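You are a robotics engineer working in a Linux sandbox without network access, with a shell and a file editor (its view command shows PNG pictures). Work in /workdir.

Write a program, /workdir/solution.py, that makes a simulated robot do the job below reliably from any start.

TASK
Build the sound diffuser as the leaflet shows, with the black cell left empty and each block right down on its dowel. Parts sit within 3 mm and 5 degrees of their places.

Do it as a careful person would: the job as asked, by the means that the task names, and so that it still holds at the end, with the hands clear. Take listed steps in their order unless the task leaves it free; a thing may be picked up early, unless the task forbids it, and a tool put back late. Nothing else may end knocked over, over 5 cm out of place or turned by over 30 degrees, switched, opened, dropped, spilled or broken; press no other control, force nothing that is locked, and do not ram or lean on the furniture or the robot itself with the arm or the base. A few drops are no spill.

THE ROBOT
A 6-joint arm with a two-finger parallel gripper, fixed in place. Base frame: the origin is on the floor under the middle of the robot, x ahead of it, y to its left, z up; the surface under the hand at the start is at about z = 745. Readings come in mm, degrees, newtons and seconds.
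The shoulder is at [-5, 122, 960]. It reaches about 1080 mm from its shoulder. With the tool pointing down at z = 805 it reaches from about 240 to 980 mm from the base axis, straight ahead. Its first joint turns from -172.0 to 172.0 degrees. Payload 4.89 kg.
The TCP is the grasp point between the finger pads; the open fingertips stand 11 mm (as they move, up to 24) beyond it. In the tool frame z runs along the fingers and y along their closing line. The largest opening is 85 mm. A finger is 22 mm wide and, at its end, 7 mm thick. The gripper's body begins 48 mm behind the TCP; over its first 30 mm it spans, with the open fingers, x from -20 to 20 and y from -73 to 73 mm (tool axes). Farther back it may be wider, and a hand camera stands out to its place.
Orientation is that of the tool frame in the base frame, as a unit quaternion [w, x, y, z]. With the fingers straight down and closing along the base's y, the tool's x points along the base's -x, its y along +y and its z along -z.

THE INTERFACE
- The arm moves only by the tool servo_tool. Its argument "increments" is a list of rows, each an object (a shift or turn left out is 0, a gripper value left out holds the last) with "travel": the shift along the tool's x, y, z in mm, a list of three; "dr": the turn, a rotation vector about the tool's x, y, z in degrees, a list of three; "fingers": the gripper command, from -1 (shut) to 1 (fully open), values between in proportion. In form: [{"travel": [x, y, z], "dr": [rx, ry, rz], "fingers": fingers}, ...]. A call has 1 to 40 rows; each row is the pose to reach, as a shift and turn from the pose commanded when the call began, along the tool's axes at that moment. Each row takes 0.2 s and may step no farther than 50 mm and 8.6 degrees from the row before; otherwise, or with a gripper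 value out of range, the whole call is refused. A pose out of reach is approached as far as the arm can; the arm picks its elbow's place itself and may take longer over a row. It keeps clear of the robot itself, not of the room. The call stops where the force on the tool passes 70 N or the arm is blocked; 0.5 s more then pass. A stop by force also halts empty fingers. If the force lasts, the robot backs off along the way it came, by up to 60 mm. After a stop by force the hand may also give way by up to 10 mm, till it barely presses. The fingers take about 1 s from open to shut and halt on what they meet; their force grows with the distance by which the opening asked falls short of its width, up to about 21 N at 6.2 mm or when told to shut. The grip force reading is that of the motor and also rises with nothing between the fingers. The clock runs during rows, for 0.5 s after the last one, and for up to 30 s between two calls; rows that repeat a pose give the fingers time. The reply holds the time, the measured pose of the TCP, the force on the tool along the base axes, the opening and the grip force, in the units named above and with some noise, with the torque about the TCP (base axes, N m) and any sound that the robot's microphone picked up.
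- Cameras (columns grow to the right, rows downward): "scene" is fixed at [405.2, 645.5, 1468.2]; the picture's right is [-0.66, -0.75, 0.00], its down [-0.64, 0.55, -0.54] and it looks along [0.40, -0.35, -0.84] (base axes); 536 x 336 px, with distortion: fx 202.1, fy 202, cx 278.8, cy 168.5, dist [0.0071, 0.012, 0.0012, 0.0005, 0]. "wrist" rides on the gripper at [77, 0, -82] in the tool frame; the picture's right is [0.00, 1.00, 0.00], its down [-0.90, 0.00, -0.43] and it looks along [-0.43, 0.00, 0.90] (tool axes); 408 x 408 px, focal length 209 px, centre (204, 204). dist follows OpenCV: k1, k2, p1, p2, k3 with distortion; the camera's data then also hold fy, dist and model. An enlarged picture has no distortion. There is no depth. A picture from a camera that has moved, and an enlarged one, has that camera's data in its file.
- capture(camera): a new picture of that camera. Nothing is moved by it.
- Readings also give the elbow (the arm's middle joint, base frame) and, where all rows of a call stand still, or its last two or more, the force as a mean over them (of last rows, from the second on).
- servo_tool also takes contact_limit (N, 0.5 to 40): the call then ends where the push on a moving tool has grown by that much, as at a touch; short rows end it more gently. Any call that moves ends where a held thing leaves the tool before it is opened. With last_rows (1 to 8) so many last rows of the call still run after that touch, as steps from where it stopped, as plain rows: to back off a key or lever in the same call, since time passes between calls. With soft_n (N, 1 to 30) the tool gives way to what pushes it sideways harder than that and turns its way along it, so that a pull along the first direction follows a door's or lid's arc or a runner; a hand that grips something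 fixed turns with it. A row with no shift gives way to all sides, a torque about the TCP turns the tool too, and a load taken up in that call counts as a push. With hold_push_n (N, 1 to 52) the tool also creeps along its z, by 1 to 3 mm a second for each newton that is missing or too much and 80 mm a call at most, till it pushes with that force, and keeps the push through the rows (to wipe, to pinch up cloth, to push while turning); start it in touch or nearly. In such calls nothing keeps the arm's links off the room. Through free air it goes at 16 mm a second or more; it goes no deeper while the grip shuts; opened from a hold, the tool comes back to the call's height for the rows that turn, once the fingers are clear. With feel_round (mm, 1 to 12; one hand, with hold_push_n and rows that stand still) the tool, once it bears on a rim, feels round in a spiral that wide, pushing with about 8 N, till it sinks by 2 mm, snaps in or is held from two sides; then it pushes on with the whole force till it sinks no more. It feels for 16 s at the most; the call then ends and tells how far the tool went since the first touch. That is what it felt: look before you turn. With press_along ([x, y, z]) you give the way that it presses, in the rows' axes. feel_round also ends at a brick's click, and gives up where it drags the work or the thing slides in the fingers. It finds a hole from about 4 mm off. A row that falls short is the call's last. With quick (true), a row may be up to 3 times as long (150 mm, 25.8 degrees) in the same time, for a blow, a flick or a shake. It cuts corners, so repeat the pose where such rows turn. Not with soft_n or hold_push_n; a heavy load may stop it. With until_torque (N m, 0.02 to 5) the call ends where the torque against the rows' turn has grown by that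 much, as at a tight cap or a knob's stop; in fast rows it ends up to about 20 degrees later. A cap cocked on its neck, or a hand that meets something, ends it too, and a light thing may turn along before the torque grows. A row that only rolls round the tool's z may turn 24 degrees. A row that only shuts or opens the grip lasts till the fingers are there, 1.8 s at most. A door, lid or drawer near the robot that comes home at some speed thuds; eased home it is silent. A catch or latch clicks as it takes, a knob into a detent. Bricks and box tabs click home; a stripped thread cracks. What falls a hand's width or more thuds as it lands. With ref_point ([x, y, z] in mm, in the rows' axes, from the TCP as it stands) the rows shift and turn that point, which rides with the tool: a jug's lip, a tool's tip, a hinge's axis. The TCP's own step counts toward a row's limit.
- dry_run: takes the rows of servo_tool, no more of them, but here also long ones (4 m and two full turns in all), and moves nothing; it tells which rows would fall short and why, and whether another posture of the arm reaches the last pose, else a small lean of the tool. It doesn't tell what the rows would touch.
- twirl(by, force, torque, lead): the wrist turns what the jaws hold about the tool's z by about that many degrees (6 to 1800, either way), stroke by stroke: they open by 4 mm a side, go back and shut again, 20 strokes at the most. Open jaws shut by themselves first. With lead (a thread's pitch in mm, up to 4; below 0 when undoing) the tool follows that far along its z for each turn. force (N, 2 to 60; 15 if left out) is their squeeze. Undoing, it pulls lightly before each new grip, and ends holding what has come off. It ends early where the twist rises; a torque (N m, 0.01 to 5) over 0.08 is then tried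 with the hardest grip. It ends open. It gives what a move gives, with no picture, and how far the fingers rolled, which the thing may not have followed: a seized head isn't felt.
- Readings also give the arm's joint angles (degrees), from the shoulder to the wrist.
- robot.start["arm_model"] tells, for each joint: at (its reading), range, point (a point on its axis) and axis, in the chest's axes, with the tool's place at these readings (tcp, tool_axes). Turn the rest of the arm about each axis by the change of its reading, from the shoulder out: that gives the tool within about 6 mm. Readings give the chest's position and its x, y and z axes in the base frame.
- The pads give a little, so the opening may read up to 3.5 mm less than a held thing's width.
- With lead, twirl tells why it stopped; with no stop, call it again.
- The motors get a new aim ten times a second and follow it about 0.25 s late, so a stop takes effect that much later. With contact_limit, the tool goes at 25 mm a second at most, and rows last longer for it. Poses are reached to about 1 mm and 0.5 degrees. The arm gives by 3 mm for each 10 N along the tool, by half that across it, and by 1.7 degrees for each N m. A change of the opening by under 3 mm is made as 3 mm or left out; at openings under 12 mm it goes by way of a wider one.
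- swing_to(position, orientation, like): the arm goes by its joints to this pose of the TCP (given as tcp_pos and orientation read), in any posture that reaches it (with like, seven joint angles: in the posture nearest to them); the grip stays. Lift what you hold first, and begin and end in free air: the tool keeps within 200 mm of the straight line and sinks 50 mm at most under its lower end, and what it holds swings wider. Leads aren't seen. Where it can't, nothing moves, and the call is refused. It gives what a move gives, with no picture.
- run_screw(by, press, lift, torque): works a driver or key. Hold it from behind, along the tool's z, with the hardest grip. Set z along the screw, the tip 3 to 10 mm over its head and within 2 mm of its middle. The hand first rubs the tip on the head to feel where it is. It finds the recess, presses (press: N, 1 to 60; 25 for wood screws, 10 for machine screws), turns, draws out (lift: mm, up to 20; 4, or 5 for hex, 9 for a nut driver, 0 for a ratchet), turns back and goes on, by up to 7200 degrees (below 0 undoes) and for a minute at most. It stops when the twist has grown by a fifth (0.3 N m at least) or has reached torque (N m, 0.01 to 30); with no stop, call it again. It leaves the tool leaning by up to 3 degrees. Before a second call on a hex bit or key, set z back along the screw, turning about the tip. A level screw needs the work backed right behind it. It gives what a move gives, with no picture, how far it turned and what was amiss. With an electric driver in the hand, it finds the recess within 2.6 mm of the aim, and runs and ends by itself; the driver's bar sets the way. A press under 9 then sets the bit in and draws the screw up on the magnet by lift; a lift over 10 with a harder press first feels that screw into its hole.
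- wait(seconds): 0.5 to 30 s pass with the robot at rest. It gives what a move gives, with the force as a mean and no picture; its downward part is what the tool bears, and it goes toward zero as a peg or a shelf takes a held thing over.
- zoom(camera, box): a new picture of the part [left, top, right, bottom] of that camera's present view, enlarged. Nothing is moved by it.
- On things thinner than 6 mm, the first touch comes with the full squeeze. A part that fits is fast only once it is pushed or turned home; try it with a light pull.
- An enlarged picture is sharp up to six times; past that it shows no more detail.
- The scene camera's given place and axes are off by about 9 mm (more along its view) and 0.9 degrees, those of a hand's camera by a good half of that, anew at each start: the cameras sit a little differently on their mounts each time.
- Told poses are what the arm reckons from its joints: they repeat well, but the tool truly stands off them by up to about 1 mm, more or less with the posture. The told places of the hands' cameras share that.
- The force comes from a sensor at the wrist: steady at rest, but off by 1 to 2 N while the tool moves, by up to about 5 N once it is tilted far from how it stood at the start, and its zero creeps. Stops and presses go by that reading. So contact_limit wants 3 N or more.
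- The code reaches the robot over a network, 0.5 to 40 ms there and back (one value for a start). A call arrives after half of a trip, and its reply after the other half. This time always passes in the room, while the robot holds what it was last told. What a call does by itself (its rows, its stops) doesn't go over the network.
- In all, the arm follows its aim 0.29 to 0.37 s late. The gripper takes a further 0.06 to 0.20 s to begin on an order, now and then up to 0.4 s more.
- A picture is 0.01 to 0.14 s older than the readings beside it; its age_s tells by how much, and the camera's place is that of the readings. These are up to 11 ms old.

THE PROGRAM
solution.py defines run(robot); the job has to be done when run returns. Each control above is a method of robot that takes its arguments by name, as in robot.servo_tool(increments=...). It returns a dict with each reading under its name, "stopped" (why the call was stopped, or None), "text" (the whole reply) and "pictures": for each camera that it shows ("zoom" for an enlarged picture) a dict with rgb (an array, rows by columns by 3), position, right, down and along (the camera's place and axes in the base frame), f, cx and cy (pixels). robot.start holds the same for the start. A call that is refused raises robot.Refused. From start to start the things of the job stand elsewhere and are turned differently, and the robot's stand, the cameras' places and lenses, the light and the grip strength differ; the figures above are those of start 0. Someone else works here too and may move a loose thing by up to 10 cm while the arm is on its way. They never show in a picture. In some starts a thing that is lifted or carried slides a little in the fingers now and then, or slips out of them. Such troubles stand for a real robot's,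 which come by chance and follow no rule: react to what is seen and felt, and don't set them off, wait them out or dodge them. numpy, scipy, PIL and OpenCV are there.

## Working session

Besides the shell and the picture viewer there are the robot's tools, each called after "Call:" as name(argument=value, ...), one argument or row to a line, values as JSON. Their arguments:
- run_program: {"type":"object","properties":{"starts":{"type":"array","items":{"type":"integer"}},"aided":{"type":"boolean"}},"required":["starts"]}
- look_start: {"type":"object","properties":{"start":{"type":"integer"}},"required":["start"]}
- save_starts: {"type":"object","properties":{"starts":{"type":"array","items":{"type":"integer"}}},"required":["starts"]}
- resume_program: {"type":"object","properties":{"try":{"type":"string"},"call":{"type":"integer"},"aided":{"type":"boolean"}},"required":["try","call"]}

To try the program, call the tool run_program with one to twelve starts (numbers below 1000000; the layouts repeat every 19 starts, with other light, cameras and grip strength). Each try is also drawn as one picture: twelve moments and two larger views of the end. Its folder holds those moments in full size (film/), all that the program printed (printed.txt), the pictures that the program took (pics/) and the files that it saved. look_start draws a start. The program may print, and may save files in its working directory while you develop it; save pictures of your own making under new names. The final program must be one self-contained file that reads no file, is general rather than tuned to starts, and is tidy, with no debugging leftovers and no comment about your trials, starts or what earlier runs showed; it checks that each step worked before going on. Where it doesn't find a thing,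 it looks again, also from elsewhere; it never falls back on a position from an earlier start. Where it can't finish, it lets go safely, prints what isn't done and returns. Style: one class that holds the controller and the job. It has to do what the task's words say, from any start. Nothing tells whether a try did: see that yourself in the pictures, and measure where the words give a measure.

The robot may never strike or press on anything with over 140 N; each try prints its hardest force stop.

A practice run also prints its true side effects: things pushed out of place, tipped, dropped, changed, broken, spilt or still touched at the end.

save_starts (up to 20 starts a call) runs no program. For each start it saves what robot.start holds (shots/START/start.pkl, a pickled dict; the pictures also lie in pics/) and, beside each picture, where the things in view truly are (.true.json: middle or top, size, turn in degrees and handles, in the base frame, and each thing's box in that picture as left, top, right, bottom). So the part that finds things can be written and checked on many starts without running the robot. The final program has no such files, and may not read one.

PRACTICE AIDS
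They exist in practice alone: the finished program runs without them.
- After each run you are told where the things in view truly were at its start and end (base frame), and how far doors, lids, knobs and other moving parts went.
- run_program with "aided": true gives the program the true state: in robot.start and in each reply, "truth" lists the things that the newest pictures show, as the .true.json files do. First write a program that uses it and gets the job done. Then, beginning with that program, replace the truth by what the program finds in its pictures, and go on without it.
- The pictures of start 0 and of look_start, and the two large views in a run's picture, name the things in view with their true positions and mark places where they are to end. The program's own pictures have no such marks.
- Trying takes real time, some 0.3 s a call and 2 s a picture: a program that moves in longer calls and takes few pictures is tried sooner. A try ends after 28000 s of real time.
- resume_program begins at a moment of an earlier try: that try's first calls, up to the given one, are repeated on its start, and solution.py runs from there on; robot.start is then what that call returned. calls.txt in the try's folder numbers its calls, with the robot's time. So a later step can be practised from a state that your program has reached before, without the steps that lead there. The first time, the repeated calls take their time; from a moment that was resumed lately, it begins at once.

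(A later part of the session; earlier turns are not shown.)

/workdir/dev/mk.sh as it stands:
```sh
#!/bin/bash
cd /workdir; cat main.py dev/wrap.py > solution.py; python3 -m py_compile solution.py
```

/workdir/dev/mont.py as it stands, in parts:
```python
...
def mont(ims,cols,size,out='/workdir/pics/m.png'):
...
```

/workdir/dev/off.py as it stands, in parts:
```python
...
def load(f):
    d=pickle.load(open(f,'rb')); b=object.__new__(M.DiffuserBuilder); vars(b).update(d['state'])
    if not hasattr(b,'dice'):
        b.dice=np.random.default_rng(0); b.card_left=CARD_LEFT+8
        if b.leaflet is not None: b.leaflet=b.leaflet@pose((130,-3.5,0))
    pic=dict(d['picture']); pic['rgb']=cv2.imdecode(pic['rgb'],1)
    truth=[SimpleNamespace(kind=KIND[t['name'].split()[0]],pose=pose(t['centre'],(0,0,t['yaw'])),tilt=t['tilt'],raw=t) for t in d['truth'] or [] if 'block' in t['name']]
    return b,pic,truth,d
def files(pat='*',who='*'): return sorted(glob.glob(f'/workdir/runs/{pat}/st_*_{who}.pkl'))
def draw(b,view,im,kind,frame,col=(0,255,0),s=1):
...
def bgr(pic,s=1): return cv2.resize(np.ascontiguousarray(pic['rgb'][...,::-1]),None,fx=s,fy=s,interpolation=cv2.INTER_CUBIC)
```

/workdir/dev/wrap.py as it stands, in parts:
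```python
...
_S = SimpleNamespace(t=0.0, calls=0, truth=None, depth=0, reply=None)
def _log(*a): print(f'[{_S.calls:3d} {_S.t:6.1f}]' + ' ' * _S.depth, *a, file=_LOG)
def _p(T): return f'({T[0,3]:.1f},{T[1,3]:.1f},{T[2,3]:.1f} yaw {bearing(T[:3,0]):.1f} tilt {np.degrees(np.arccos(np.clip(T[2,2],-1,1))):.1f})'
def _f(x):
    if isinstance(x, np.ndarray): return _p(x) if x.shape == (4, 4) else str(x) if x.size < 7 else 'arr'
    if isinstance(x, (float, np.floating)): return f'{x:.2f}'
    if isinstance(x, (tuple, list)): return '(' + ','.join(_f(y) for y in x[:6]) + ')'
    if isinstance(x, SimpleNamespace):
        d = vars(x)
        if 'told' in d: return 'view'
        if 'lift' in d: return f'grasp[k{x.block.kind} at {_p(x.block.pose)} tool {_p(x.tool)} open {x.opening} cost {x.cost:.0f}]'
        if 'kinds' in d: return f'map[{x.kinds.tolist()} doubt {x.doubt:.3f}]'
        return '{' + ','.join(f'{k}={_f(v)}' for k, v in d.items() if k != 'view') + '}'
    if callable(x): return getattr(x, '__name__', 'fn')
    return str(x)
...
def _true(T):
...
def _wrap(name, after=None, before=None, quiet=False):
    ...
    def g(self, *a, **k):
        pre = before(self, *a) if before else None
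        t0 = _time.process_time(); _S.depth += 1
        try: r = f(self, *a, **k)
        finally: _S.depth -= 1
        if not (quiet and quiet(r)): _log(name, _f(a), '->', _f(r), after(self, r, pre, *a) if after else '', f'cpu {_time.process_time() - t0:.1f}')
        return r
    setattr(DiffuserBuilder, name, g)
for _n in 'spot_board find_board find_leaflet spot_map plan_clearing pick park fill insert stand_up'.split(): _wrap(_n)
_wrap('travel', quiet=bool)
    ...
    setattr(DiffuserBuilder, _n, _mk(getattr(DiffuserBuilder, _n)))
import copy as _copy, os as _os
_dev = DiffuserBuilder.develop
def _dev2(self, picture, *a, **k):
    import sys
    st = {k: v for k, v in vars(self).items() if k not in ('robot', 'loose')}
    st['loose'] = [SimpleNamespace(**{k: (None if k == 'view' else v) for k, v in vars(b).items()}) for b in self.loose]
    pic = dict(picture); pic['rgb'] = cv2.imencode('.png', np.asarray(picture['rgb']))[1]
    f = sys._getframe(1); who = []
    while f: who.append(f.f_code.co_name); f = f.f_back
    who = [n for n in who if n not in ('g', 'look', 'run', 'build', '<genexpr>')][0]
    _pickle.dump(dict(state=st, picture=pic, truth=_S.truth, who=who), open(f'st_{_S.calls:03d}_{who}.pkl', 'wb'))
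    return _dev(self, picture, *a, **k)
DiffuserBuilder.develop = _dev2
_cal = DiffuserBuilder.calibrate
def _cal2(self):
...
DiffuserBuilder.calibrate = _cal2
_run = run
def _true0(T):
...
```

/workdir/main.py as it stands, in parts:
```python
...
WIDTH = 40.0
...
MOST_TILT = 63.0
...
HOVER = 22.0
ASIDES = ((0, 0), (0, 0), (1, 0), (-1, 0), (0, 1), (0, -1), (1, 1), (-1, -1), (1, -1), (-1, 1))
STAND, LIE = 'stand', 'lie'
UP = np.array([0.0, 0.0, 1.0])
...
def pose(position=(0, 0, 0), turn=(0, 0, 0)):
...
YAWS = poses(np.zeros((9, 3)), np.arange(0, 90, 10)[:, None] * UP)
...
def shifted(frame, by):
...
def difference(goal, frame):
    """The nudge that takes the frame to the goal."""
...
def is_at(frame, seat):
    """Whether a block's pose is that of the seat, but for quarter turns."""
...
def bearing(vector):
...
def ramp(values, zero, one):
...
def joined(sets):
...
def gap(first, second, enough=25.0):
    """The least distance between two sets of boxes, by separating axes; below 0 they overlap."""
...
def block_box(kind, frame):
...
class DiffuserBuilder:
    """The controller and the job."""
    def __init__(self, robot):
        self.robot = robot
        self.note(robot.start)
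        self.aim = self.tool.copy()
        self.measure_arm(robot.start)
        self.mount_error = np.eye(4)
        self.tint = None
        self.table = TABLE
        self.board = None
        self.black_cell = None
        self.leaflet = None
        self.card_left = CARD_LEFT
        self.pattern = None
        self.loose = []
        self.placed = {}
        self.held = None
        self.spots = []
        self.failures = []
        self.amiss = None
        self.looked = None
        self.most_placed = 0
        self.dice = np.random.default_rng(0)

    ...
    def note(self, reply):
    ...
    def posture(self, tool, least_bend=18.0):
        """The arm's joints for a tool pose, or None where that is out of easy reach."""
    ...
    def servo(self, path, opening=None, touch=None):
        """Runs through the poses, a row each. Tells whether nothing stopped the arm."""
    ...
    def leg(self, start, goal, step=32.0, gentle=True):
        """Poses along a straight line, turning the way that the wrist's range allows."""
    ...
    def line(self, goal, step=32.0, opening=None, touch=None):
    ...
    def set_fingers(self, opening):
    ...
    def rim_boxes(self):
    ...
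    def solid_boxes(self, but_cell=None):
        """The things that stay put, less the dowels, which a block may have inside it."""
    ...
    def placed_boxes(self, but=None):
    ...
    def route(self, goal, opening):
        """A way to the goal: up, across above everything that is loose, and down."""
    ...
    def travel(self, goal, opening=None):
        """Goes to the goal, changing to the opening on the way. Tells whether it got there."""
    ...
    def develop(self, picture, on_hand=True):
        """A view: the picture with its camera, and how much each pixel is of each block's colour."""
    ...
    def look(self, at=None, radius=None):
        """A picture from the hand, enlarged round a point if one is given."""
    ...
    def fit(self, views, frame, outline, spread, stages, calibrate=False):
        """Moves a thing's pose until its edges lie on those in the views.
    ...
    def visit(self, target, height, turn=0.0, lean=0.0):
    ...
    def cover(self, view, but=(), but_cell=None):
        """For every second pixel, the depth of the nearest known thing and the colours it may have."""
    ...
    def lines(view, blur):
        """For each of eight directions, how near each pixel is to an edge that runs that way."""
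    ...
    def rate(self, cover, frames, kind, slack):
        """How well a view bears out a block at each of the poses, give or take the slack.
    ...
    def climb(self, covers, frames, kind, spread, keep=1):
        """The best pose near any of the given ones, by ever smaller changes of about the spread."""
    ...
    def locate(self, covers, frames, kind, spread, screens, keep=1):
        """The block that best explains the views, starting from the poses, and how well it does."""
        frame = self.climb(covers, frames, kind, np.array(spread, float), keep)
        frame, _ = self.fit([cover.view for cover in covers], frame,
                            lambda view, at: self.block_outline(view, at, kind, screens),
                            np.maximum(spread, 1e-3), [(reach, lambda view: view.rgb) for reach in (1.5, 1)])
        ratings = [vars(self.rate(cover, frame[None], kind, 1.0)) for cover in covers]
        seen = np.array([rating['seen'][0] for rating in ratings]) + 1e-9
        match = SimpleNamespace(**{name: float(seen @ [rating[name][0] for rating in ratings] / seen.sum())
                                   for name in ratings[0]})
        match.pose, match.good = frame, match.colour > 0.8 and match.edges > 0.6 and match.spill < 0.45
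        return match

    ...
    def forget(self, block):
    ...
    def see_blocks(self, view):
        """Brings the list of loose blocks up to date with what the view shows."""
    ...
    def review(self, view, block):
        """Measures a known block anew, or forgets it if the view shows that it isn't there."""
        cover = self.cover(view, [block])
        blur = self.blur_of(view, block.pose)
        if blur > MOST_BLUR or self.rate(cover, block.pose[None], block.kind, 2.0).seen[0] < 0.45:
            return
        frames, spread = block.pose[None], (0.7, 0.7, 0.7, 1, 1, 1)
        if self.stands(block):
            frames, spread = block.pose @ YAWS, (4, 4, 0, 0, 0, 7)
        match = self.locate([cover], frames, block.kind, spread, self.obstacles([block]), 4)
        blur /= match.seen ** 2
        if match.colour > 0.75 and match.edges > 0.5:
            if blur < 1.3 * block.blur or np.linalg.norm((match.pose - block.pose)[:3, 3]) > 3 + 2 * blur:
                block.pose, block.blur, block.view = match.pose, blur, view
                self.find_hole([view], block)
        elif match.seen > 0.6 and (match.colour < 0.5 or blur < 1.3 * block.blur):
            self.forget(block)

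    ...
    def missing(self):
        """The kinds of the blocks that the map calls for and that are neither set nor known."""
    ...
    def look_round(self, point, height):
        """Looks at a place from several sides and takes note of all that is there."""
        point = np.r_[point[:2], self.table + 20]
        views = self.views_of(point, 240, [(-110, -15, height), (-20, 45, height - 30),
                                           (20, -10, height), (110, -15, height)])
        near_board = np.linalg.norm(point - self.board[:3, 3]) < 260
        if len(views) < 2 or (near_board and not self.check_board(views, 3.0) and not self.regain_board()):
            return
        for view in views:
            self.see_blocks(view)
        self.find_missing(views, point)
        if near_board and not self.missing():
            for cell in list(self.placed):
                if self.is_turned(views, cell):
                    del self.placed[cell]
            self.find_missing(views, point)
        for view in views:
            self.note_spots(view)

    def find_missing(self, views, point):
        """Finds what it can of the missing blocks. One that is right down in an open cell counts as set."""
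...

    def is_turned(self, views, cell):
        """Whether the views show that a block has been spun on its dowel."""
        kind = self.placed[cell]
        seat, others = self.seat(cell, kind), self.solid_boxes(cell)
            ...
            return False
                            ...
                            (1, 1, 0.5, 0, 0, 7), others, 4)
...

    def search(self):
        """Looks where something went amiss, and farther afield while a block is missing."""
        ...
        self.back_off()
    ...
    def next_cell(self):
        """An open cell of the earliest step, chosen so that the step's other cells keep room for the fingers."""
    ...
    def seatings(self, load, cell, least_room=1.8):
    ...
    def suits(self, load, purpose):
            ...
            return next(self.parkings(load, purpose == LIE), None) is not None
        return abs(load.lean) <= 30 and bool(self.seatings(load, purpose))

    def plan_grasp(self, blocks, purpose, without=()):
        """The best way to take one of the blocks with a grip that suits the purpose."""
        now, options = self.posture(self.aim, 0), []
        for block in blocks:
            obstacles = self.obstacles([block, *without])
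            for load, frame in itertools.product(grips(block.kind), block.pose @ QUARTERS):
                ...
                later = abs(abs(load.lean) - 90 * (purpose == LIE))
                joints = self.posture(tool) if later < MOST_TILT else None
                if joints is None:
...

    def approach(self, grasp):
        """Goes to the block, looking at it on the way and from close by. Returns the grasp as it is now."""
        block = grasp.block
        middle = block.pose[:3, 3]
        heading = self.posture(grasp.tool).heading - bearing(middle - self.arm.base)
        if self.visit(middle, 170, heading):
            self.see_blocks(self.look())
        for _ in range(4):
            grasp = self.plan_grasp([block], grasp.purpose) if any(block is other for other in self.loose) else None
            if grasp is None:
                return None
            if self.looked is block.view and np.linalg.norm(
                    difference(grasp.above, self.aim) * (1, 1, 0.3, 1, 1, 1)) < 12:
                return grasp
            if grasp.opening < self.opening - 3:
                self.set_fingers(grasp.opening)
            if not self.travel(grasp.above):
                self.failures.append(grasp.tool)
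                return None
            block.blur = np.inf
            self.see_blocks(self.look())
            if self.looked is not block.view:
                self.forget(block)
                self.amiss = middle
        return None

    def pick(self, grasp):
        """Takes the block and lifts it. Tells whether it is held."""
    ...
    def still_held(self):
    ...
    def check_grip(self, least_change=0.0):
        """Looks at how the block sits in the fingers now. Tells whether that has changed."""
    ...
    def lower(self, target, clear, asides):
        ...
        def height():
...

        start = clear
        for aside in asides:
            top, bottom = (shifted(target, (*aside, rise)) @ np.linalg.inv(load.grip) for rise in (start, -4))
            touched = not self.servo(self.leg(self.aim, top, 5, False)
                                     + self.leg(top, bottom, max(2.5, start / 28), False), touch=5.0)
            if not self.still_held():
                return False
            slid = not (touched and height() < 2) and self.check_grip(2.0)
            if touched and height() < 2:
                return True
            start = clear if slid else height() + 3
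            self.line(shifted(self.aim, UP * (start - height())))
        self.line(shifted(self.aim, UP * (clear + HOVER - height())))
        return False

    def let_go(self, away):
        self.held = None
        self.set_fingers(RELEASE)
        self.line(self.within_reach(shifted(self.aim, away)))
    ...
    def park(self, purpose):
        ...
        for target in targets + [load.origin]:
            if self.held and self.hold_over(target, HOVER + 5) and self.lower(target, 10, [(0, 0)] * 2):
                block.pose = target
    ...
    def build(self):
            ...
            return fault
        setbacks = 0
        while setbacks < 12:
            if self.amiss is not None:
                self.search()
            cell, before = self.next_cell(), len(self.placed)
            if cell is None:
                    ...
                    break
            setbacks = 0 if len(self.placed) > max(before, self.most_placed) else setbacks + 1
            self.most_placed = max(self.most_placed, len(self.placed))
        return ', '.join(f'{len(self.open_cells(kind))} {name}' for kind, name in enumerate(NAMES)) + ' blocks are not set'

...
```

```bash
''','''        """Goes to the goal, changing to the opening on the way. Tells whether it got there."""
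        path = self.route(goal, max(opening or 0, self.opening))
        if path is None or not self.servo(path + [goal] * 2, opening):
            return False
        return np.linalg.norm(difference(goal, self.tool)) < 4
''')
rep('''            return self.develop(self.robot.capture(camera='wrist')['pictures']['wrist'])
''','''            self.looked = self.develop(self.robot.capture(camera='wrist')['pictures']['wrist'])
            return self.looked
''')
rep('''        return goal is not None and self.travel(goal, OPEN)
''','''        return goal is not None and self.travel(goal, WIDE)

    def views_of(self, target, radius, rounds):
        """Enlarged views of the target from those of the turns, leans and heights that can be reached."""
        now = self.posture(self.aim, 0)
        return [self.look(target, radius) for turn, lean, height in rounds[::-1 if now and now.roll < 0 else 1]
                if any(self.visit(target, height, turn, lean * share) for share in (1, 0))]
''')
rep('''        if self.posture(self.aim, 0).roll < 0:
            rounds.reverse()
        views = []
        for extra in (0, 70):
            for turn, lean, height in rounds:
                if any(self.visit(middle, height + extra, turn, lean * share) for share in (1, 0)):
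                    views.append(self.look(middle, 150))
''','''        views = []
        for extra in (0, 70):
            views += self.views_of(middle, 150, [(turn, lean, height + extra) for turn, lean, height in rounds])
''')
rep('''    # ---------------------------------------------------------------- the leaflet
''','''    def check_board(self, views, spread):
        """Measures the board anew, if it is about where it was. Tells whether it is."""
        frame, share = self.fit_board(views, self.board, (spread, spread, 0.05, 1e-3, 1e-3, 0.6 * spread),
                                      (3 + 2 * spread, 2 + spread, 2, 1))
        if share > 0.5:
            self.board = frame
        return share > 0.5

    def regain_board(self):
        """Finds the board again after it has been pushed aside."""
        before = self.board
        for turn in (0, 90, -90):
            if not self.visit(before[:3, 3], 370, turn):
                continue
            view = self.look()
            score, frame = self.spot_board(view, 1 - view.neutral)
            if score > 0.03 and np.linalg.norm((frame - before)[:3, 3]) < 160:
                self.board = min(frame @ QUARTERS, key=lambda turned: np.linalg.norm(difference(turned, before)))
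                if self.check_board([view], 6.0):
                    return True
                self.board = before
        return False

    # ---------------------------------------------------------------- the leaflet
''')
rep('''    def spot_board(self, view):
        """The likeliest pose of the empty board, a cream square in a dark rim, and how well it matches."""''','''    def spot_board(self, view, filling):
        """The likeliest pose of the board, a square of that filling in a dark rim, and how well it matches."""''')
rep('''        cream, dark = (self.flatten(view, image, self.table + 20, corner, step, count).astype(np.float32)
                       for image in (view.colours[0], view.dark))''','''        filled, dark = (self.flatten(view, image, self.table + 20, corner, step, count).astype(np.float32)
                        for image in (filling, view.dark))''')
rep('cv2.filter2D(cream, -1, inner - outer)','cv2.filter2D(filled, -1, inner - outer)')
rep('''        guesses = sorted((self.spot_board(self.develop(pictures[name], name == 'wrist'))
                          for name in ('scene', 'wrist')), key=lambda guess: -guess[0])
''','''        views = [self.develop(pictures[name], name == 'wrist') for name in ('scene', 'wrist')]
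        guesses = sorted((self.spot_board(view, view.colours[0]) for view in views), key=lambda guess: -guess[0])
''')
rep('score, frame = self.spot_board(view)\n','score, frame = self.spot_board(view, view.colours[0])\n')
open('main.py','w').write(s)
E
python3 -m py_compile main.py && cd dev && python3 -c "
from off import *
import time
for k in range(4):
    t=time.time(); g=grips(k); print(k,len(g),time.time()-t,[(round(l.hold,1)) for l in g if l.lean==0],sorted(set(l.lean for l in g)))
"
```

```text
0 214 0.04253506660461426 [np.float64(22.0), np.float64(17.0), np.float64(14.0)] [-170, -160, -150, -140, -130, -120, -110, -100, -90, -80, -70, -60, -50, -40, -30, -20, -10, 0, 10, 20, 30, 40, 50, 60, 70, 80, 90, 100, 110, 120, 130, 140, 150, 160, 170, 180]
1 254 0.04894256591796875 [np.float64(32.0), np.float64(26.0), np.float64(19.0), np.float64(16.0)] [-170, -160, -150, -140, -130, -120, -110, -100, -90, -80, -70, -60, -50, -40, -30, -20, -10, 0, 10, 20, 30, 40, 50, 60, 70, 80, 90, 100, 110, 120, 130, 140, 150, 160, 170, 180]
2 246 0.04856371879577637 [np.float64(32.0), np.float64(26.0), np.float64(19.0), np.float64(16.0)] [-170, -160, -150, -140, -130, -120, -110, -100, -90, -80, -70, -60, -50, -40, -30, -20, -10, 0, 10, 20, 30, 40, 50, 60, 70, 80, 90, 100, 110, 120, 130, 140, 150, 160, 170, 180]
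3 246 0.048696279525756836 [np.float64(32.0), np.float64(26.0), np.float64(19.0), np.float64(16.0)] [-170, -160, -150, -140, -130, -120, -110, -100, -90, -80, -70, -60, -50, -40, -30, -20, -10, 0, 10, 20, 30, 40, 50, 60, 70, 80, 90, 100, 110, 120, 130, 140, 150, 160, 170, 180]
```

```bash
cd /workdir && python3 - <<'E'
s=open('main.py').read()
def rep(a,b):
    global s
    assert s.count(a)==1,(a,s.count(a))
    s=s.replace(a,b)
def between(a,b,new):
    global s
    i=s.index(a); j=s.index(b,i)
    s=s[:i]+new+s[j:]
rep('''            self.looked = self.develop(self.robot.capture(camera='wrist')['pictures']['wrist'])
            return self.looked
''','''            return self.develop(self.robot.capture(camera='wrist')['pictures']['wrist'])
''')
rep('''        self.looked = None
        self.most_placed = 0
''','')
rep('((0, 0), (0, 0), (1, 0)','((0, 0), (1, 0)')
rep('frame = self.climb(covers, frames, kind, np.array(spread, float), keep)','frame = self.climb(covers, frames, kind, np.where(np.array(spread) > 0.5, spread, 0.0), keep)')
rep('(0.7, 0.7, 0.7, 1, 1, 1)','(0.5, 0.5, 0.5, 1, 1, 1)')
between('    def approach(self, grasp):','    def pick(self','''    def approach(self, grasp):
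        """Goes to the block, looking at it on the way and from close by. Returns the grasp as it is now."""
        block, close = grasp.block, None
        middle = block.pose[:3, 3]
        if self.visit(middle, 170, self.posture(grasp.tool).heading - bearing(middle - self.arm.base)):
            self.see_blocks(self.look())
        for _ in range(4):
            grasp = self.plan_grasp([other for other in self.loose if other is block], grasp.purpose)
            if grasp is None:
                break
            if close and np.linalg.norm(difference(grasp.above, self.aim) * (1, 1, 0.3, 1, 1, 1)) < 12:
                return grasp
            if grasp.opening < self.opening - 3:
                self.set_fingers(grasp.opening)
            if self.travel(grasp.above):
                block.blur, close = np.inf, self.look()
                self.see_blocks(close)
            if close is None or block.view is not close:
                self.failures.append(grasp.tool)
                self.forget(block)
        if self.missing():
            self.amiss = middle
        return None

''')
between('        start = clear\n','    def let_go','''        start = clear
        for _ in range(len(asides) + 2):
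            top, bottom = (shifted(target, (*asides[0], rise)) @ np.linalg.inv(load.grip) for rise in (start, -4))
            touched = not self.servo(self.leg(self.aim, top, 5, False)
                                     + self.leg(top, bottom, max(2.5, start / 28), False), touch=5.0)
            if not self.still_held():
                return False
            slid = not (touched and height() < 2) and self.check_grip(2.0)
            if touched and height() < 2:
                return True
            start, asides = (clear, asides) if slid else (height() + 3, asides[1:])
            if not len(asides):
                break
            self.line(shifted(self.aim, UP * (start - height())))
        self.line(shifted(self.aim, UP * max(10, clear + HOVER - height())))
        return False

''')
rep('[(0, 0)] * 2','[(0, 0)]')
rep('''            for cell in list(self.placed):
                if self.is_turned(views, cell):
                    del self.placed[cell]
            self.find_missing(views, point)
''','''            for cell in list(self.placed):
                self.check_turn(views, cell)
''')
between('    def is_turned(self','    def search(self','''    def check_turn(self, views, cell):
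        """Counts a set block as loose again if it has room to spin on its dowel and has done so."""
        kind = self.placed[cell]
        seat = self.seat(cell, kind)
        turned = block_box(kind, seat @ pose(turn=(0, 0, 12)))
        if gap(turned, joined([self.placed_boxes(cell), self.rim_boxes()])) < 0:
            return
        match = self.locate([self.cover(view, but_cell=cell) for view in views], seat @ YAWS, kind,
                            (1, 1, 0.5, 0, 0, 7), self.solid_boxes(cell), 4)
        if match.good and not is_at(match.pose, seat):
            del self.placed[cell]
            self.loose.append(SimpleNamespace(kind=kind, pose=match.pose, view=None, blur=0.5))

''')
rep('return abs(load.lean) <= 30 and bool(self.seatings(load, purpose))','return bool(self.seatings(load, purpose))')
rep('''        now, options = self.posture(self.aim, 0), []
        for block in blocks:''','''        now, options = self.posture(self.aim, 0), []
        most_lean = MOST_TILT if purpose in (STAND, LIE) else 30
        for block in blocks:''')
rep('if later < MOST_TILT else None','if later <= most_lean else None')
rep('''        setbacks = 0
        while''','''        setbacks = most_placed = 0
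        while''')
rep('cell, before = self.next_cell(), len(self.placed)','cell = self.next_cell()')
rep('''            setbacks = 0 if len(self.placed) > max(before, self.most_placed) else setbacks + 1
            self.most_placed = max(self.most_placed, len(self.placed))
''','''            setbacks = 0 if len(self.placed) > most_placed else setbacks + 1
            most_placed = max(most_placed, len(self.placed))
''')
open('main.py','w').write(s)

w=open('dev/wrap.py').read()
i=w.index("for _n in 'spot_board"); j=w.index('import copy as _copy')
w=w[:i]+'''for _n in 'find_board find_leaflet spot_map plan_move approach pick park insert lower regain_board give_up'.split(): _wrap(_n)
_wrap('travel', quiet=bool)
_wrap('plan_step')
_wrap('measure_card', lambda s, r, p, *a: f'card_left {s.card_left}')
_wrap('calibrate', lambda s, r, p: f'mount {difference(s.mount_error, np.eye(4))} board {_p(s.board)} black {s.black_cell}')
_wrap('survey', lambda s, r, p, *a: f'leaflet {_p(s.leaflet)} spots {len(s.spots)} missing {s.missing()}\\n' + '\\n'.join(f'      k{b.kind} {_p(b.pose)} blur {b.blur:.1f} ' + _true0(b.pose) for b in s.loose))
_wrap('see_blocks', lambda s, r, p, v: f'n={len(s.loose)} (was {len(p)}) fresh {sum(b.view is v for b in s.loose)} ' + ' '.join(f'NEW k{b.kind}{_p(b.pose)}' for b in s.loose if not any(b is o for o in p) and s.placed) + ' '.join(f' GONE k{b.kind}{_p(b.pose)}' for b in p if not any(b is o for o in s.loose)), lambda s, v: list(s.loose))
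_wrap('check_grip', lambda s, r, p, *a: f'change {difference(s.held.grip, p)} ' + _true(s.tool @ s.held.grip) + _m(), lambda s, *a: s.held.grip.copy())
_wrap('check_board', lambda s, r, p, *a: f'change {difference(s.board, p)[[0,1,2,5]]} share {_S.fit[1]:.2f}', lambda s, *a: s.board.copy())
_wrap('is_seated', lambda s, r, p, c, *a: _true(s.seat(c, s.pattern[c])) + _m() + f' off {difference(_S.match.pose, s.seat(c, s.pattern[c]))}')
_wrap('look_round', lambda s, r, p, *a: f'missing {s.missing()} placed {len(s.placed)}')
_wrap('find_fallen', lambda s, r, p, *a: (f'FOUND {_p(s.loose[-1].pose)} ' + _true(s.loose[-1].pose) if r else 'last') + _m())
_wrap('find_hole', lambda s, r, p, v, b: 'FLIP ' + _p(b.pose), lambda s, v, b: setattr(_S, 'hb', (b, b.pose)), quiet=lambda r: _S.hb[0].pose is _S.hb[1])
_fit = DiffuserBuilder.fit
def _fit2(self, *a, **k):
    r = _fit(self, *a, **k); _S.fit = r; return r
DiffuserBuilder.fit = _fit2
_loc = DiffuserBuilder.locate
def _loc2(self, *a, **k):
    _S.match = _loc(self, *a, **k); return _S.match
DiffuserBuilder.locate = _loc2
def _m():
    m = _S.match; return f' [seen {m.seen:.2f} col {m.colour:.2f} edg {m.edges:.2f} spill {m.spill:.2f}]'
_FORCE = FORCE_P
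_hold = DiffuserBuilder.hold_over
def _hold2(self, target, rise):
    if not hasattr(_S, 'rng'): _S.rng = np.random.default_rng(int(abs(self.board[0, 3] * 1000)) + FORCE_SEED); _S.drops = 0
    if _S.rng.random() < _FORCE and _S.drops < FORCE_N:
        path = self.route(shifted(target, UP * rise) @ np.linalg.inv(self.held.grip), WIDTH)
        if path and len(path) > 6:
            _S.drops += 1
            k = int(_S.rng.integers(4, min(len(path), 39) + 1))
            rows = []
            for i, frame in enumerate(path[:k]):
                step = difference(np.linalg.inv(self.aim) @ frame, np.eye(4))
                rows.append({'travel': step[:3].tolist(), 'dr': step[3:].tolist()})
                if i >= k - 2: rows[-1]['fingers'] = 2 * 46 / 85 - 1
            if np.linalg.norm(rows[-1]['dr']) < 160:
                _log('FORCED DROP of kind', self.held.kind, 'at', _p(path[k - 2]))
                self.note(self.robot.servo_tool(increments=rows)); self.aim = self.tool.copy()
                self.held, self.amiss = None, self.tool[:3, 3]
                return False
    return _hold(self, target, rise)
DiffuserBuilder.hold_over = _hold2
'''+w[j:]
i=w.index('_cal = DiffuserBuilder.calibrate'); j=w.index('_run = run')
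w=w[:i]+w[j:]
w=w.replace("('g', 'look', 'run', 'build', '<genexpr>')","('g', 'look', 'run', 'build', '<genexpr>', '<listcomp>', 'views_of')")
w=w.replace("""if 'lift' in d: return f'grasp[k{x.block.kind} at {_p(x.block.pose)} tool {_p(x.tool)} open {x.opening} cost {x.cost:.0f}]'""","""if 'lift' in d: return f'grasp[k{x.block.kind} for {x.purpose} at {_p(x.block.pose)} tool {_p(x.tool)} lean {x.load.lean} hold {x.load.hold:.0f} open {x.opening} cost {x.cost:.0f}]'""")
w=w.replace("_log(name, _f(a), '->'","_log(name, '' if name in ('approach', 'pick', 'plan_move', 'measure_card') else _f(a), '->'")
w=w.replace("    if isinstance(x, (tuple, list)):","    if isinstance(x, list) and x and hasattr(x[0], 'told'): return f'{len(x)} views'\n    if isinstance(x, (tuple, list)):")
open('dev/wrap.py','w').write(w)
open('dev/mk.sh','w').write('''#!/bin/bash
# mk.sh [forced drop probability] [most drops] [seed]
cd /workdir; (cat main.py; sed "s/FORCE_P/${1:-0}/; s/FORCE_N/${2:-3}/; s/FORCE_SEED/${3:-0}/" dev/wrap.py) > solution.py; python3 -m py_compile solution.py
''')
E
cat > dev/grip.py <<'E'
from off import *
import time,re
R=[];t0=time.time()
for f in files('0[01][09]*','check_grip'):
    b,pic,truth,d=load(f)
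    if 'start17' in f: continue
    v=b.develop(pic); b.look=lambda *a:v
    g0=b.held.grip.copy()
    loc=M.DiffuserBuilder.locate; keep=[]
    b.locate=lambda *a,**k:(keep.append(loc(b,*a,**k)),keep[-1])[1]
    b.check_grip(); m=keep[-1]
    n=int(f.split('st_')[1][:3]); log=open(f.rsplit('/',1)[0]+'/log.txt').read()
    old=re.search(r'\[ *%d .*check_grip \(\) -> \w+ change \[([^\]]*)\]'%n,log); old=np.array(old.group(1).split(),float)
    new=difference(b.held.grip,g0); T=b.tool@b.held.grip
    t=min(truth,key=lambda t:np.linalg.norm((t.pose-T)[:3,3]))
    R.append(np.r_[new-old,m.seen,m.colour,m.edges,(t.pose-T)[:3,3]])
    if np.linalg.norm(new-old)>1.2 or m.edges<.55: print(f[14:],b.held.kind,'old',old,'new',new,'m',R[-1][6:9],'true',R[-1][9:],t.tilt)
print(time.time()-t0,len(R)); print(np.percentile(R,[1,10,50,90,99],axis=0))
E
cd dev && sed -i "s/    if not hasattr(b,'dice'):/    if not hasattr(b,'failures'): b.failures=[]; b.amiss=None\n    if not hasattr(b,'dice'):/" off.py && python3 grip.py
```

```text
010_start10/st_044_check_grip.pkl 0 old [ 0.07  0.01  0.03  0.02  0.21 -0.01] new [-0.19  0.12  1.6   0.02 23.28  0.  ] m [1.   0.84 0.92] true [-0.24 -0.79  0.53] 0
010_start11/st_058_check_grip.pkl 0 old [-1.28  0.   -0.3  -0.01 -2.95  0.02] new [ -1.14   0.05  16.29   0.01 -18.96   0.01] m [1.   0.99 0.88] true [ 0.28 -1.56  0.12] 12
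010_start11/st_080_check_grip.pkl 0 old [ 0.05  0.06  0.25 -0.01 -0.48  0.04] new [ 1.44 -0.02 16.35  0.04 -8.69  0.02] m [1.   0.99 1.  ] true [ 0.36  0.04 -0.57] 9
010_start11/st_091_check_grip.pkl 0 old [-0.67  0.29  0.1  -0.04  0.07  0.07] new [-0.71  0.29 -2.35 -0.02 -3.24  0.05] m [0.84 1.   0.99] true [ 0.82 -1.52 -2.23] 0
010_start11/st_103_check_grip.pkl 0 old [-0.02  0.28 -0.02 -0.   -0.3   0.07] new [-0.21  0.28  0.01  0.03  1.39  0.02] m [1.   1.   0.93] true [ 0.76 -0.85  0.13] 0
010_start11/st_115_check_grip.pkl 0 old [-0.28  0.69 -0.13 -0.03 -0.66  0.1 ] new [-0.12  0.28 -2.29  0.   13.2   0.03] m [1.   1.   0.94] true [ 0.3  -0.75 -2.07] 0
010_start11/st_129_check_grip.pkl 1 old [-0.01  0.59  0.41 -0.04 -0.45  0.12] new [-4.6  -0.04  4.02 -0.02 12.04  0.02] m [0.74 1.   0.88] true [-4.59  0.1   4.03] 0
010_start11/st_153_check_grip.pkl 1 old [ 0.07  0.73  0.51  0.03 -0.32  0.1 ] new [ -5.33  -0.09  24.58  -0.01 -13.86   0.  ] m [1.  1.  0.7] true [-5.85 -0.07 23.83] 0
010_start11/st_177_check_grip.pkl 2 old [-0.93  0.34  0.62  0.15  0.09  0.06] new [ -1.29   0.42 -13.66   0.02   3.16   0.04] m [0.72 0.95 0.8 ] true [ -0.29  -0.82 -13.85] 0
010_start11/st_189_check_grip.pkl 2 old [ 0.48 -0.12  0.4   0.04 -0.08  0.02] new [ 0.43 -0.06 -1.12  0.09  1.05 -0.02] m [0.81 0.82 0.84] true [ 0.12 -0.33 -1.8 ] 0
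010_start11/st_211_check_grip.pkl 2 old [-0.19  0.25  3.35  0.05  0.7   0.02] new [-0.29  0.24  5.24  0.08 -0.23  0.  ] m [0.79 0.87 1.  ] true [ 0.18 -0.88  0.66] 0
010_start11/st_222_check_grip.pkl 2 old [-0.07 -0.23  0.1   0.06 -0.18  0.03] new [ 0.1  -0.12 -2.77  0.05  1.55  0.02] m [0.82 0.83 0.88] true [ 0.34 -0.92 -2.54] 0
010_start11/st_284_check_grip.pkl 3 old [ 0.64 -0.02  0.08  0.03 -0.05  0.02] new [ 1.85 -0.06 -0.02 -0.09  4.86  0.01] m [1.   1.   0.94] true [-1.43 -0.16  0.03] 0
010_start12/st_045_check_grip.pkl 0 old [ 0.24  0.89 -0.42  0.03  0.01  0.06] new [ 3.79 -0.21 -7.41 -0.01 -2.28 -0.05] m [0.85 1.   0.89] true [ 3.15 -2.61 -7.96] 0
010_start12/st_057_check_grip.pkl 0 old [-0.66  0.6  -0.38  0.01 -0.25  0.06] new [ 0.24  0.4  -3.49  0.04 12.62  0.05] m [1.   1.   0.79] true [ 0.97 -0.46 -3.54] 0
010_start12/st_069_check_grip.pkl 0 old [-0.6   0.78  0.22  0.02 -0.25  0.05] new [ 3.85  0.06 19.93 -0.   14.77  0.01] m [1.   1.   0.63] true [ 3.11 -3.28 19.26] 0
010_start12/st_143_check_grip.pkl 2 old [-0.37  0.04  0.53  0.08 -0.24  0.  ] new [ 0.3  -0.11  0.54 -0.01  8.33 -0.03] m [0.86 0.92 0.79] true [-0.64 -0.18  0.19] 0
010_start12/st_159_check_grip.pkl 2 old [-0.72  0.82 -0.14  0.21  0.31  0.02] new [  1.48   0.04  27.28   0.02 -20.6   -0.07] m [1.   1.   0.62] true [ 1.5  -1.67 27.43] 0
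010_start12/st_185_check_grip.pkl 2 old [-0.16  0.76 -0.17  0.09  0.14  0.04] new [-3.4  -0.12  2.11  0.16 -1.52 -0.01] m [0.86 0.88 0.88] true [-2.4  -2.99  2.06] 0
010_start12/st_197_check_grip.pkl 3 old [-0.21  0.27 -0.24  0.21 -0.08  0.04] new [-0.21  0.26  4.2   0.1  -1.49  0.02] m [0.87 0.9  0.59] true [ 0.01 -0.74  4.26] 0
010_start12/st_222_check_grip.pkl 3 old [-0.26  0.56  0.15  0.31 -0.02  0.05] new [  3.02   0.03  27.8    0.02 -20.92  -0.02] m [1.   1.   0.56] true [ 2.03 -2.52 27.44] 1
010_start13/st_048_check_grip.pkl 0 old [ 0.5   0.9   0.22  0.04 -0.34  0.05] new [-1.69  0.4   4.16 -0.04 14.93  0.06] m [1.   1.   0.95] true [-2.52 -0.27  3.65] 0
010_start13/st_060_check_grip.pkl 0 old [-0.38  0.72  0.41  0.05  0.    0.03] new [-0.85  0.48  1.76 -0.05 18.67  0.09] m [1.   0.96 0.96] true [-1.2  -0.57  1.55] 0
010_start13/st_072_check_grip.pkl 0 old [ 0.41  0.8  -0.21 -0.01  0.09  0.09] new [-0.62  0.47  2.54  0.02 21.09  0.05] m [1.   0.97 0.98] true [-1.52 -0.46  2.04] 0
010_start13/st_136_check_grip.pkl 1 old [ 0.34  0.72 -0.15  0.03  0.13  0.02] new [ 2.71  0.3  -2.87  0.1  13.95 -0.01] m [1.   1.   0.93] true [ 2.02  0.3  -2.86] 0
010_start13/st_160_check_grip.pkl 2 old [-0.07  0.68  0.31  0.06  0.34  0.03] new [-3.01  0.2   2.6  -0.07 13.81  0.05] m [0.92 0.97 0.84] true [-4.27 -0.01  2.  ] 0
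010_start13/st_184_check_grip.pkl 2 old [-0.43  0.81 -0.16  0.06  0.31  0.03] new [-2.96  0.05  1.54  0.14 -0.82 -0.03] m [0.91 0.75 0.97] true [-3.25 -0.45  1.23] 0
010_start15/st_084_check_grip.pkl 0 old [-0.07  0.09  0.15 -0.04 -0.81  0.02] new [-0.13  0.1  -0.1  -0.03  1.44  0.03] m [1.   0.99 1.  ] true [ 0.68 -0.43 -0.14] 0
010_start15/st_095_check_grip.pkl 0 old [-0.17  0.08  0.33 -0.01 -1.07  0.02] new [-0.22  0.06  0.12 -0.    0.87  0.  ] m [1. 1. 1.] true [0.   0.09 0.38] 1
010_start18/st_090_check_grip.pkl 1 old [ 0.17  0.07 -0.66 -0.05 -0.48  0.06] new [-1.53 -0.07  0.33 -0.14  4.68  0.04] m [0.9  0.97 1.  ] true [-2.7  -0.16  0.32] 0
010_start18/st_128_check_grip.pkl 1 old [-0.22  0.24 -0.11 -0.14  0.11  0.08] new [-2.97 -0.03  1.29 -0.09  8.78  0.01] m [0.87 0.98 0.92] true [-3.74 -0.61  1.77] 0
010_start18/st_148_check_grip.pkl 2 old [-0.35  0.65  0.58 -0.08  0.4   0.13] new [-4.36 -0.05  3.92 -0.21  6.46  0.02] m [0.89 1.   0.88] true [-4.95 -0.76  3.5 ] 0
010_start18/st_196_check_grip.pkl 3 old [ 0.68  0.39 -0.05  0.35 -0.1   0.1 ] new [-1.31 -0.14  7.84 -0.19  3.47 -0.  ] m [0.93 1.   0.95] true [-2.8  -0.46  7.53] 1
010_start18/st_220_check_grip.pkl 3 old [-0.16  0.74 -0.31  0.11 -0.01  0.11] new [ 0.35  0.64  0.88 -0.16  5.24  0.05] m [1.   1.   0.94] true [-0.02 -1.45  1.07] 0
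010_start4/st_048_check_grip.pkl 0 old [ 0.22 -0.09 -0.06  0.   -0.38 -0.04] new [-0.58 -0.1   1.33  0.05 16.63 -0.07] m [1.   1.   0.98] true [-0.7  -0.05  1.35] 0
010_start4/st_064_check_grip.pkl 0 old [-0.01  0.02 -0.45 -0.   -0.59  0.02] new [-0.82  0.05  0.85 -0.01 13.67  0.03] m [1.   1.   0.97] true [-0.94  0.09  0.57] 0
010_start4/st_078_check_grip.pkl 0 old [-0.43  0.06  0.11  0.01 -0.14 -0.01] new [-0.6   0.01 -2.69 -0.   15.26 -0.01] m [0.95 0.99 0.93] true [-0.14 -0.46 -2.37] 0
010_start4/st_130_check_grip.pkl 1 old [-0.36 -0.39  0.13 -0.08  0.16 -0.02] new [-1.12 -0.17  0.71  0.03  1.88  0.02] m [0.79 1.   0.98] true [0.44 1.15 1.13] 0
010_start4/st_146_check_grip.pkl 1 old [-0.42 -0.33  0.03  0.03  0.07 -0.05] new [ 0.91 -0.25  1.87  0.01 17.56 -0.01] m [1.   1.   0.92] true [1.28 0.66 2.3 ] 0
010_start4/st_158_check_grip.pkl 2 old [-0.01 -0.56  0.09 -0.04 -0.12 -0.09] new [-1.11 -0.34  1.05  0.17  1.51 -0.05] m [0.83 0.76 0.98] true [0.43 0.95 0.97] 0
010_start4/st_198_check_grip.pkl 2 old [-0.33 -0.    0.36  0.05  0.3  -0.07] new [-2.07  0.13 -7.86 -0.05 -3.82  0.03] m [0.72 0.56 0.95] true [-2.08  0.25 -7.54] 0
010_start6/st_078_check_grip.pkl 0 old [-0.54 -0.1  -0.11  0.03 -0.51 -0.06] new [-0.62 -0.1  -0.29  0.02  1.24 -0.05] m [1.   0.99 0.99] true [-0.35  0.51 -0.21] 0
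010_start7/st_048_check_grip.pkl 0 old [ 0.61  0.02 -0.76 -0.01  0.33  0.04] new [ 0.46  0.08 -1.07  0.02  3.86 -0.01] m [0.86 0.91 0.96] true [ 0.14 -0.38 -0.91] 1
010_start7/st_117_check_grip.pkl 1 old [-0.18  0.91  0.76 -0.    0.27  0.07] new [-4.68  0.09  3.21  0.   15.49 -0.  ] m [0.89 0.96 0.81] true [-4.37 -0.94  2.76] 0
010_start7/st_129_check_grip.pkl 1 old [-0.08  0.09  0.71  0.02  0.18  0.  ] new [-4.76  0.08  2.52 -0.02 19.27  0.01] m [0.88 0.98 0.84] true [-0.23  4.29  2.09] 0
010_start8/st_080_check_grip.pkl 0 old [-0.47  0.04 -0.06  0.02  0.14 -0.  ] new [-0.55  0.04 -0.15  0.03  1.52 -0.04] m [1.   1.   0.99] true [ 0.62 -0.8  -0.  ] 1
010_start8/st_166_check_grip.pkl 2 old [ 0.15 -0.61  0.02  0.06  0.22 -0.04] new [-0.37 -0.43  0.46  0.17  1.35 -0.09] m [0.82 1.   0.98] true [ 0.72 -0.29  0.41] 0
010_start9/st_044_check_grip.pkl 0 old [-0.79 -0.1   0.93 -0.02  1.47 -0.02] new [ 0.3  -0.15  7.46 -0.01 11.68 -0.02] m [1.   1.   0.96] true [ 0.71 -0.12 -2.22] 3
010_start9/st_066_check_grip.pkl 0 old [-0.73 -0.49 -1.48 -0.07 -1.07 -0.01] new [ 0.54 -0.26  8.6  -0.02  0.86 -0.06] m [1.   1.   0.98] true [-0.24  0.24 -0.26] 1
010_start9/st_213_check_grip.pkl 2 old [ 0.11 -0.24  0.06  0.03  0.32 -0.06] new [ 0.25 -0.21 -3.99 -0.03  3.53 -0.04] m [0.78 0.68 0.97] true [-0.91 -0.43 -3.67] 0
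9.617974519729614 124
[[ -4.66  -0.87  -7.94  -0.28 -19.78  -0.11   0.73   0.7    0.6   -4.87  -2.91  -7.86]
 [ -1.52  -0.46  -0.24  -0.08  -0.07  -0.05   0.79   0.87   0.86  -1.5   -1.29  -1.71]
 [ -0.02  -0.     0.02  -0.     0.01  -0.     0.92   1.     0.98  -0.21  -0.32  -0.  ]
 [  0.41   0.03   3.16   0.03  13.72   0.01   1.     1.     1.     0.71   0.33   2.05]
 [  3.49   0.22  26.65   0.11  20.56   0.06   1.     1.     1.     2.86   1.11  26.6 ]]
```

```bash
cd /workdir/dev && cat > gv.py <<'E'
from off import *
from mont import mont
ims=[]
for f in sys.argv[1:]:
    b,pic,truth,d=load(glob.glob('/workdir/runs/'+f+'*')[0])
    v=b.develop(pic); b.look=lambda *a:v
    im=bgr(pic,2); g0=b.held.grip.copy(); k=b.held.kind; draw(b,v,im,k,b.tool@g0,(255,0,0),2)
    b.check_grip(); draw(b,v,im,k,b.tool@b.held.grip,(0,255,0),2)
    c=b.cover(v)
    for g in (g0,b.held.grip): print(f,{n:x.round(2) for n,x in vars(b.rate(c,(b.tool@g)[None],k,1.0)).items()})
    ims+= [im, cv2.cvtColor(np.uint8(255*np.clip(b.lines(v,1.0).max(0),0,1)),cv2.COLOR_GRAY2BGR)]
mont(ims,4,400)
E
python3 gv.py 010_start10/st_044 010_start12/st_159 010_start13/st_136 010_start11/st_177 010_start12/st_045 010_start18/st_196
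```

```text
010_start10/st_044 {'score': array([0.55]), 'seen': array([1.]), 'colour': array([0.82]), 'edges': array([0.99]), 'spill': array([0.])}
010_start10/st_044 {'score': array([0.69]), 'seen': array([1.]), 'colour': array([0.84]), 'edges': array([0.92]), 'spill': array([0.])}
010_start12/st_159 {'score': array([1.3]), 'seen': array([0.81]), 'colour': array([0.96]), 'edges': array([0.82]), 'spill': array([0.])}
010_start12/st_159 {'score': array([1.32]), 'seen': array([1.]), 'colour': array([1.]), 'edges': array([0.62]), 'spill': array([0.36])}
010_start13/st_136 {'score': array([1.23]), 'seen': array([1.]), 'colour': array([0.97]), 'edges': array([0.94]), 'spill': array([0.])}
010_start13/st_136 {'score': array([1.46]), 'seen': array([1.]), 'colour': array([1.]), 'edges': array([0.93]), 'spill': array([0.])}
010_start11/st_177 {'score': array([0.81]), 'seen': array([0.8]), 'colour': array([0.72]), 'edges': array([0.91]), 'spill': array([0.])}
010_start11/st_177 {'score': array([1.02]), 'seen': array([0.72]), 'colour': array([0.95]), 'edges': array([0.8]), 'spill': array([0.])}
010_start12/st_045 {'score': array([1.27]), 'seen': array([1.]), 'colour': array([1.]), 'edges': array([0.89]), 'spill': array([0.])}
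010_start12/st_045 {'score': array([1.15]), 'seen': array([0.85]), 'colour': array([1.]), 'edges': array([0.89]), 'spill': array([0.])}
010_start18/st_196 {'score': array([1.65]), 'seen': array([0.85]), 'colour': array([1.]), 'edges': array([0.96]), 'spill': array([0.])}
010_start18/st_196 {'score': array([1.84]), 'seen': array([0.93]), 'colour': array([1.]), 'edges': array([0.95]), 'spill': array([0.])}
```

View /workdir/pics/m.png

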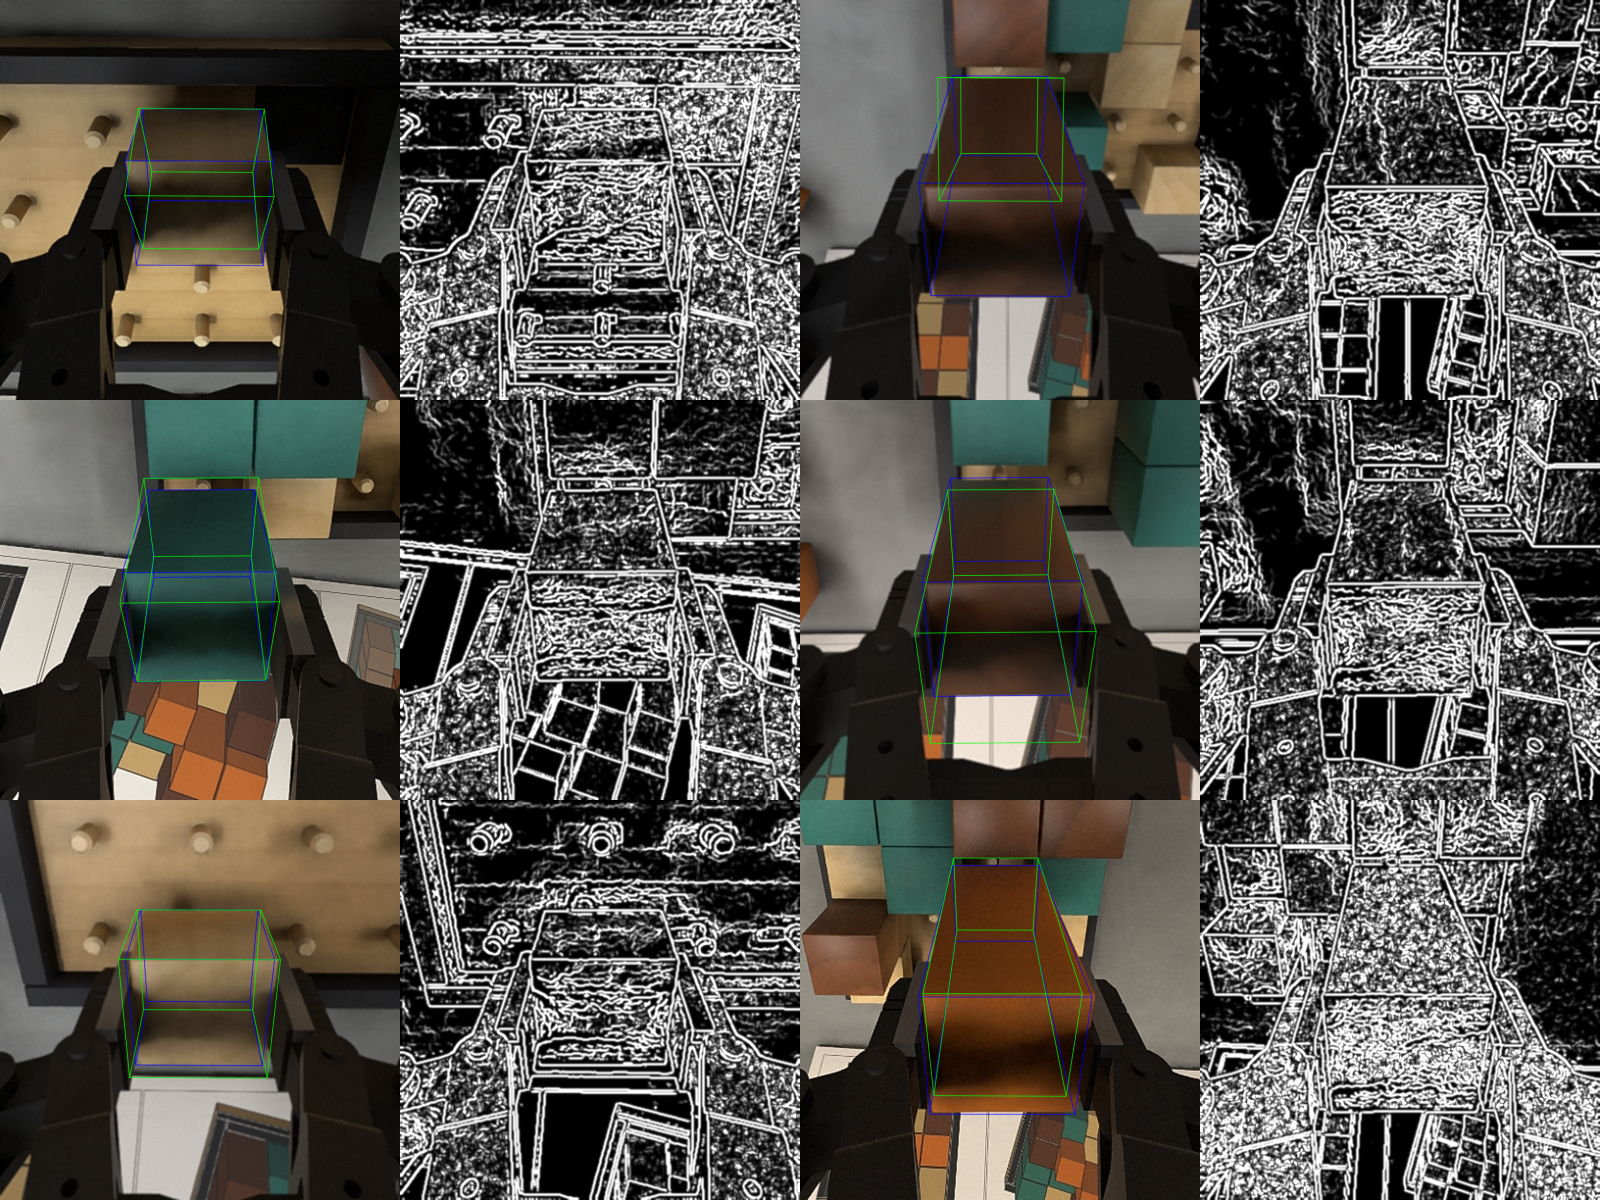

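```bash
cd /workdir/dev && cat > ed.py <<'E'
from off import *
from mont import mont
import time
def lines(view):
    image=np.sqrt(view.rgb+10)
    x,y=np.meshgrid(*[np.arange(-8,9)]*2)
    steps=[];peaks=[]
    for angle in np.arange(8)*np.pi/8:
        along,across=x*np.cos(angle)+y*np.sin(angle),y*np.cos(angle)-x*np.sin(angle)
        kernel=across*np.exp(-along**2/(2*3.0**2)-across**2/(2*0.9**2))
        step=np.linalg.norm(cv2.filter2D(image,-1,kernel/kernel[kernel>0].sum()),axis=2)
        bar=np.uint8((abs(along)<0.6)&(abs(across)<4.6)); short=np.uint8((abs(along)<0.6)&(abs(across)<1.5))
        peaks.append(step>=cv2.dilate(step,short))
        steps.append(step-cv2.morphologyEx(step,cv2.MORPH_OPEN,bar))
    steps=np.array(steps); top=steps.max(0)
    noise=np.median(top)
    return np.float32(peaks*ramp(steps,1.6*noise+0.03,3.2*noise+0.08)*ramp(steps/(top+1e-6),0.55,0.8)),noise
ims=[]
for f in sys.argv[1:]:
    b,pic,truth,d=load(glob.glob('/workdir/runs/'+f+'*')[0])
    v=b.develop(pic); t=time.time(); L,n=lines(v); print(f,n,time.time()-t)
    ims+= [bgr(pic), cv2.cvtColor(np.uint8(255*np.clip(L.max(0),0,1)),cv2.COLOR_GRAY2BGR)]
mont(ims,4,408)
E
python3 ed.py 010_start10/st_044 010_start12/st_159 010_start13/st_136 010_start11/st_177 010_start18/st_196 010_start9/st_180 010_start7/st_112 010_start18/st_02*survey
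```

```text
010_start10/st_044 0.12476042 0.15178132057189941
010_start12/st_159 0.09888968 0.13529753684997559
010_start13/st_136 0.10164665 0.1367506980895996
010_start11/st_177 0.090648934 0.14252591133117676
010_start18/st_196 0.14241336 0.14282608032226562
010_start9/st_180 0.081343286 0.1403672695159912
010_start7/st_112 0.15012896 0.13887310028076172Traceback (most recent call last):
  File "/workdir/dev/ed.py", line 20, in <module>
    b,pic,truth,d=load(glob.glob('/workdir/runs/'+f+'*')[0])
                       ~~~~~~~~~~~~~~~~~~~~~~~~~~~~~~~~~^^^
IndexError: list index out of range
```

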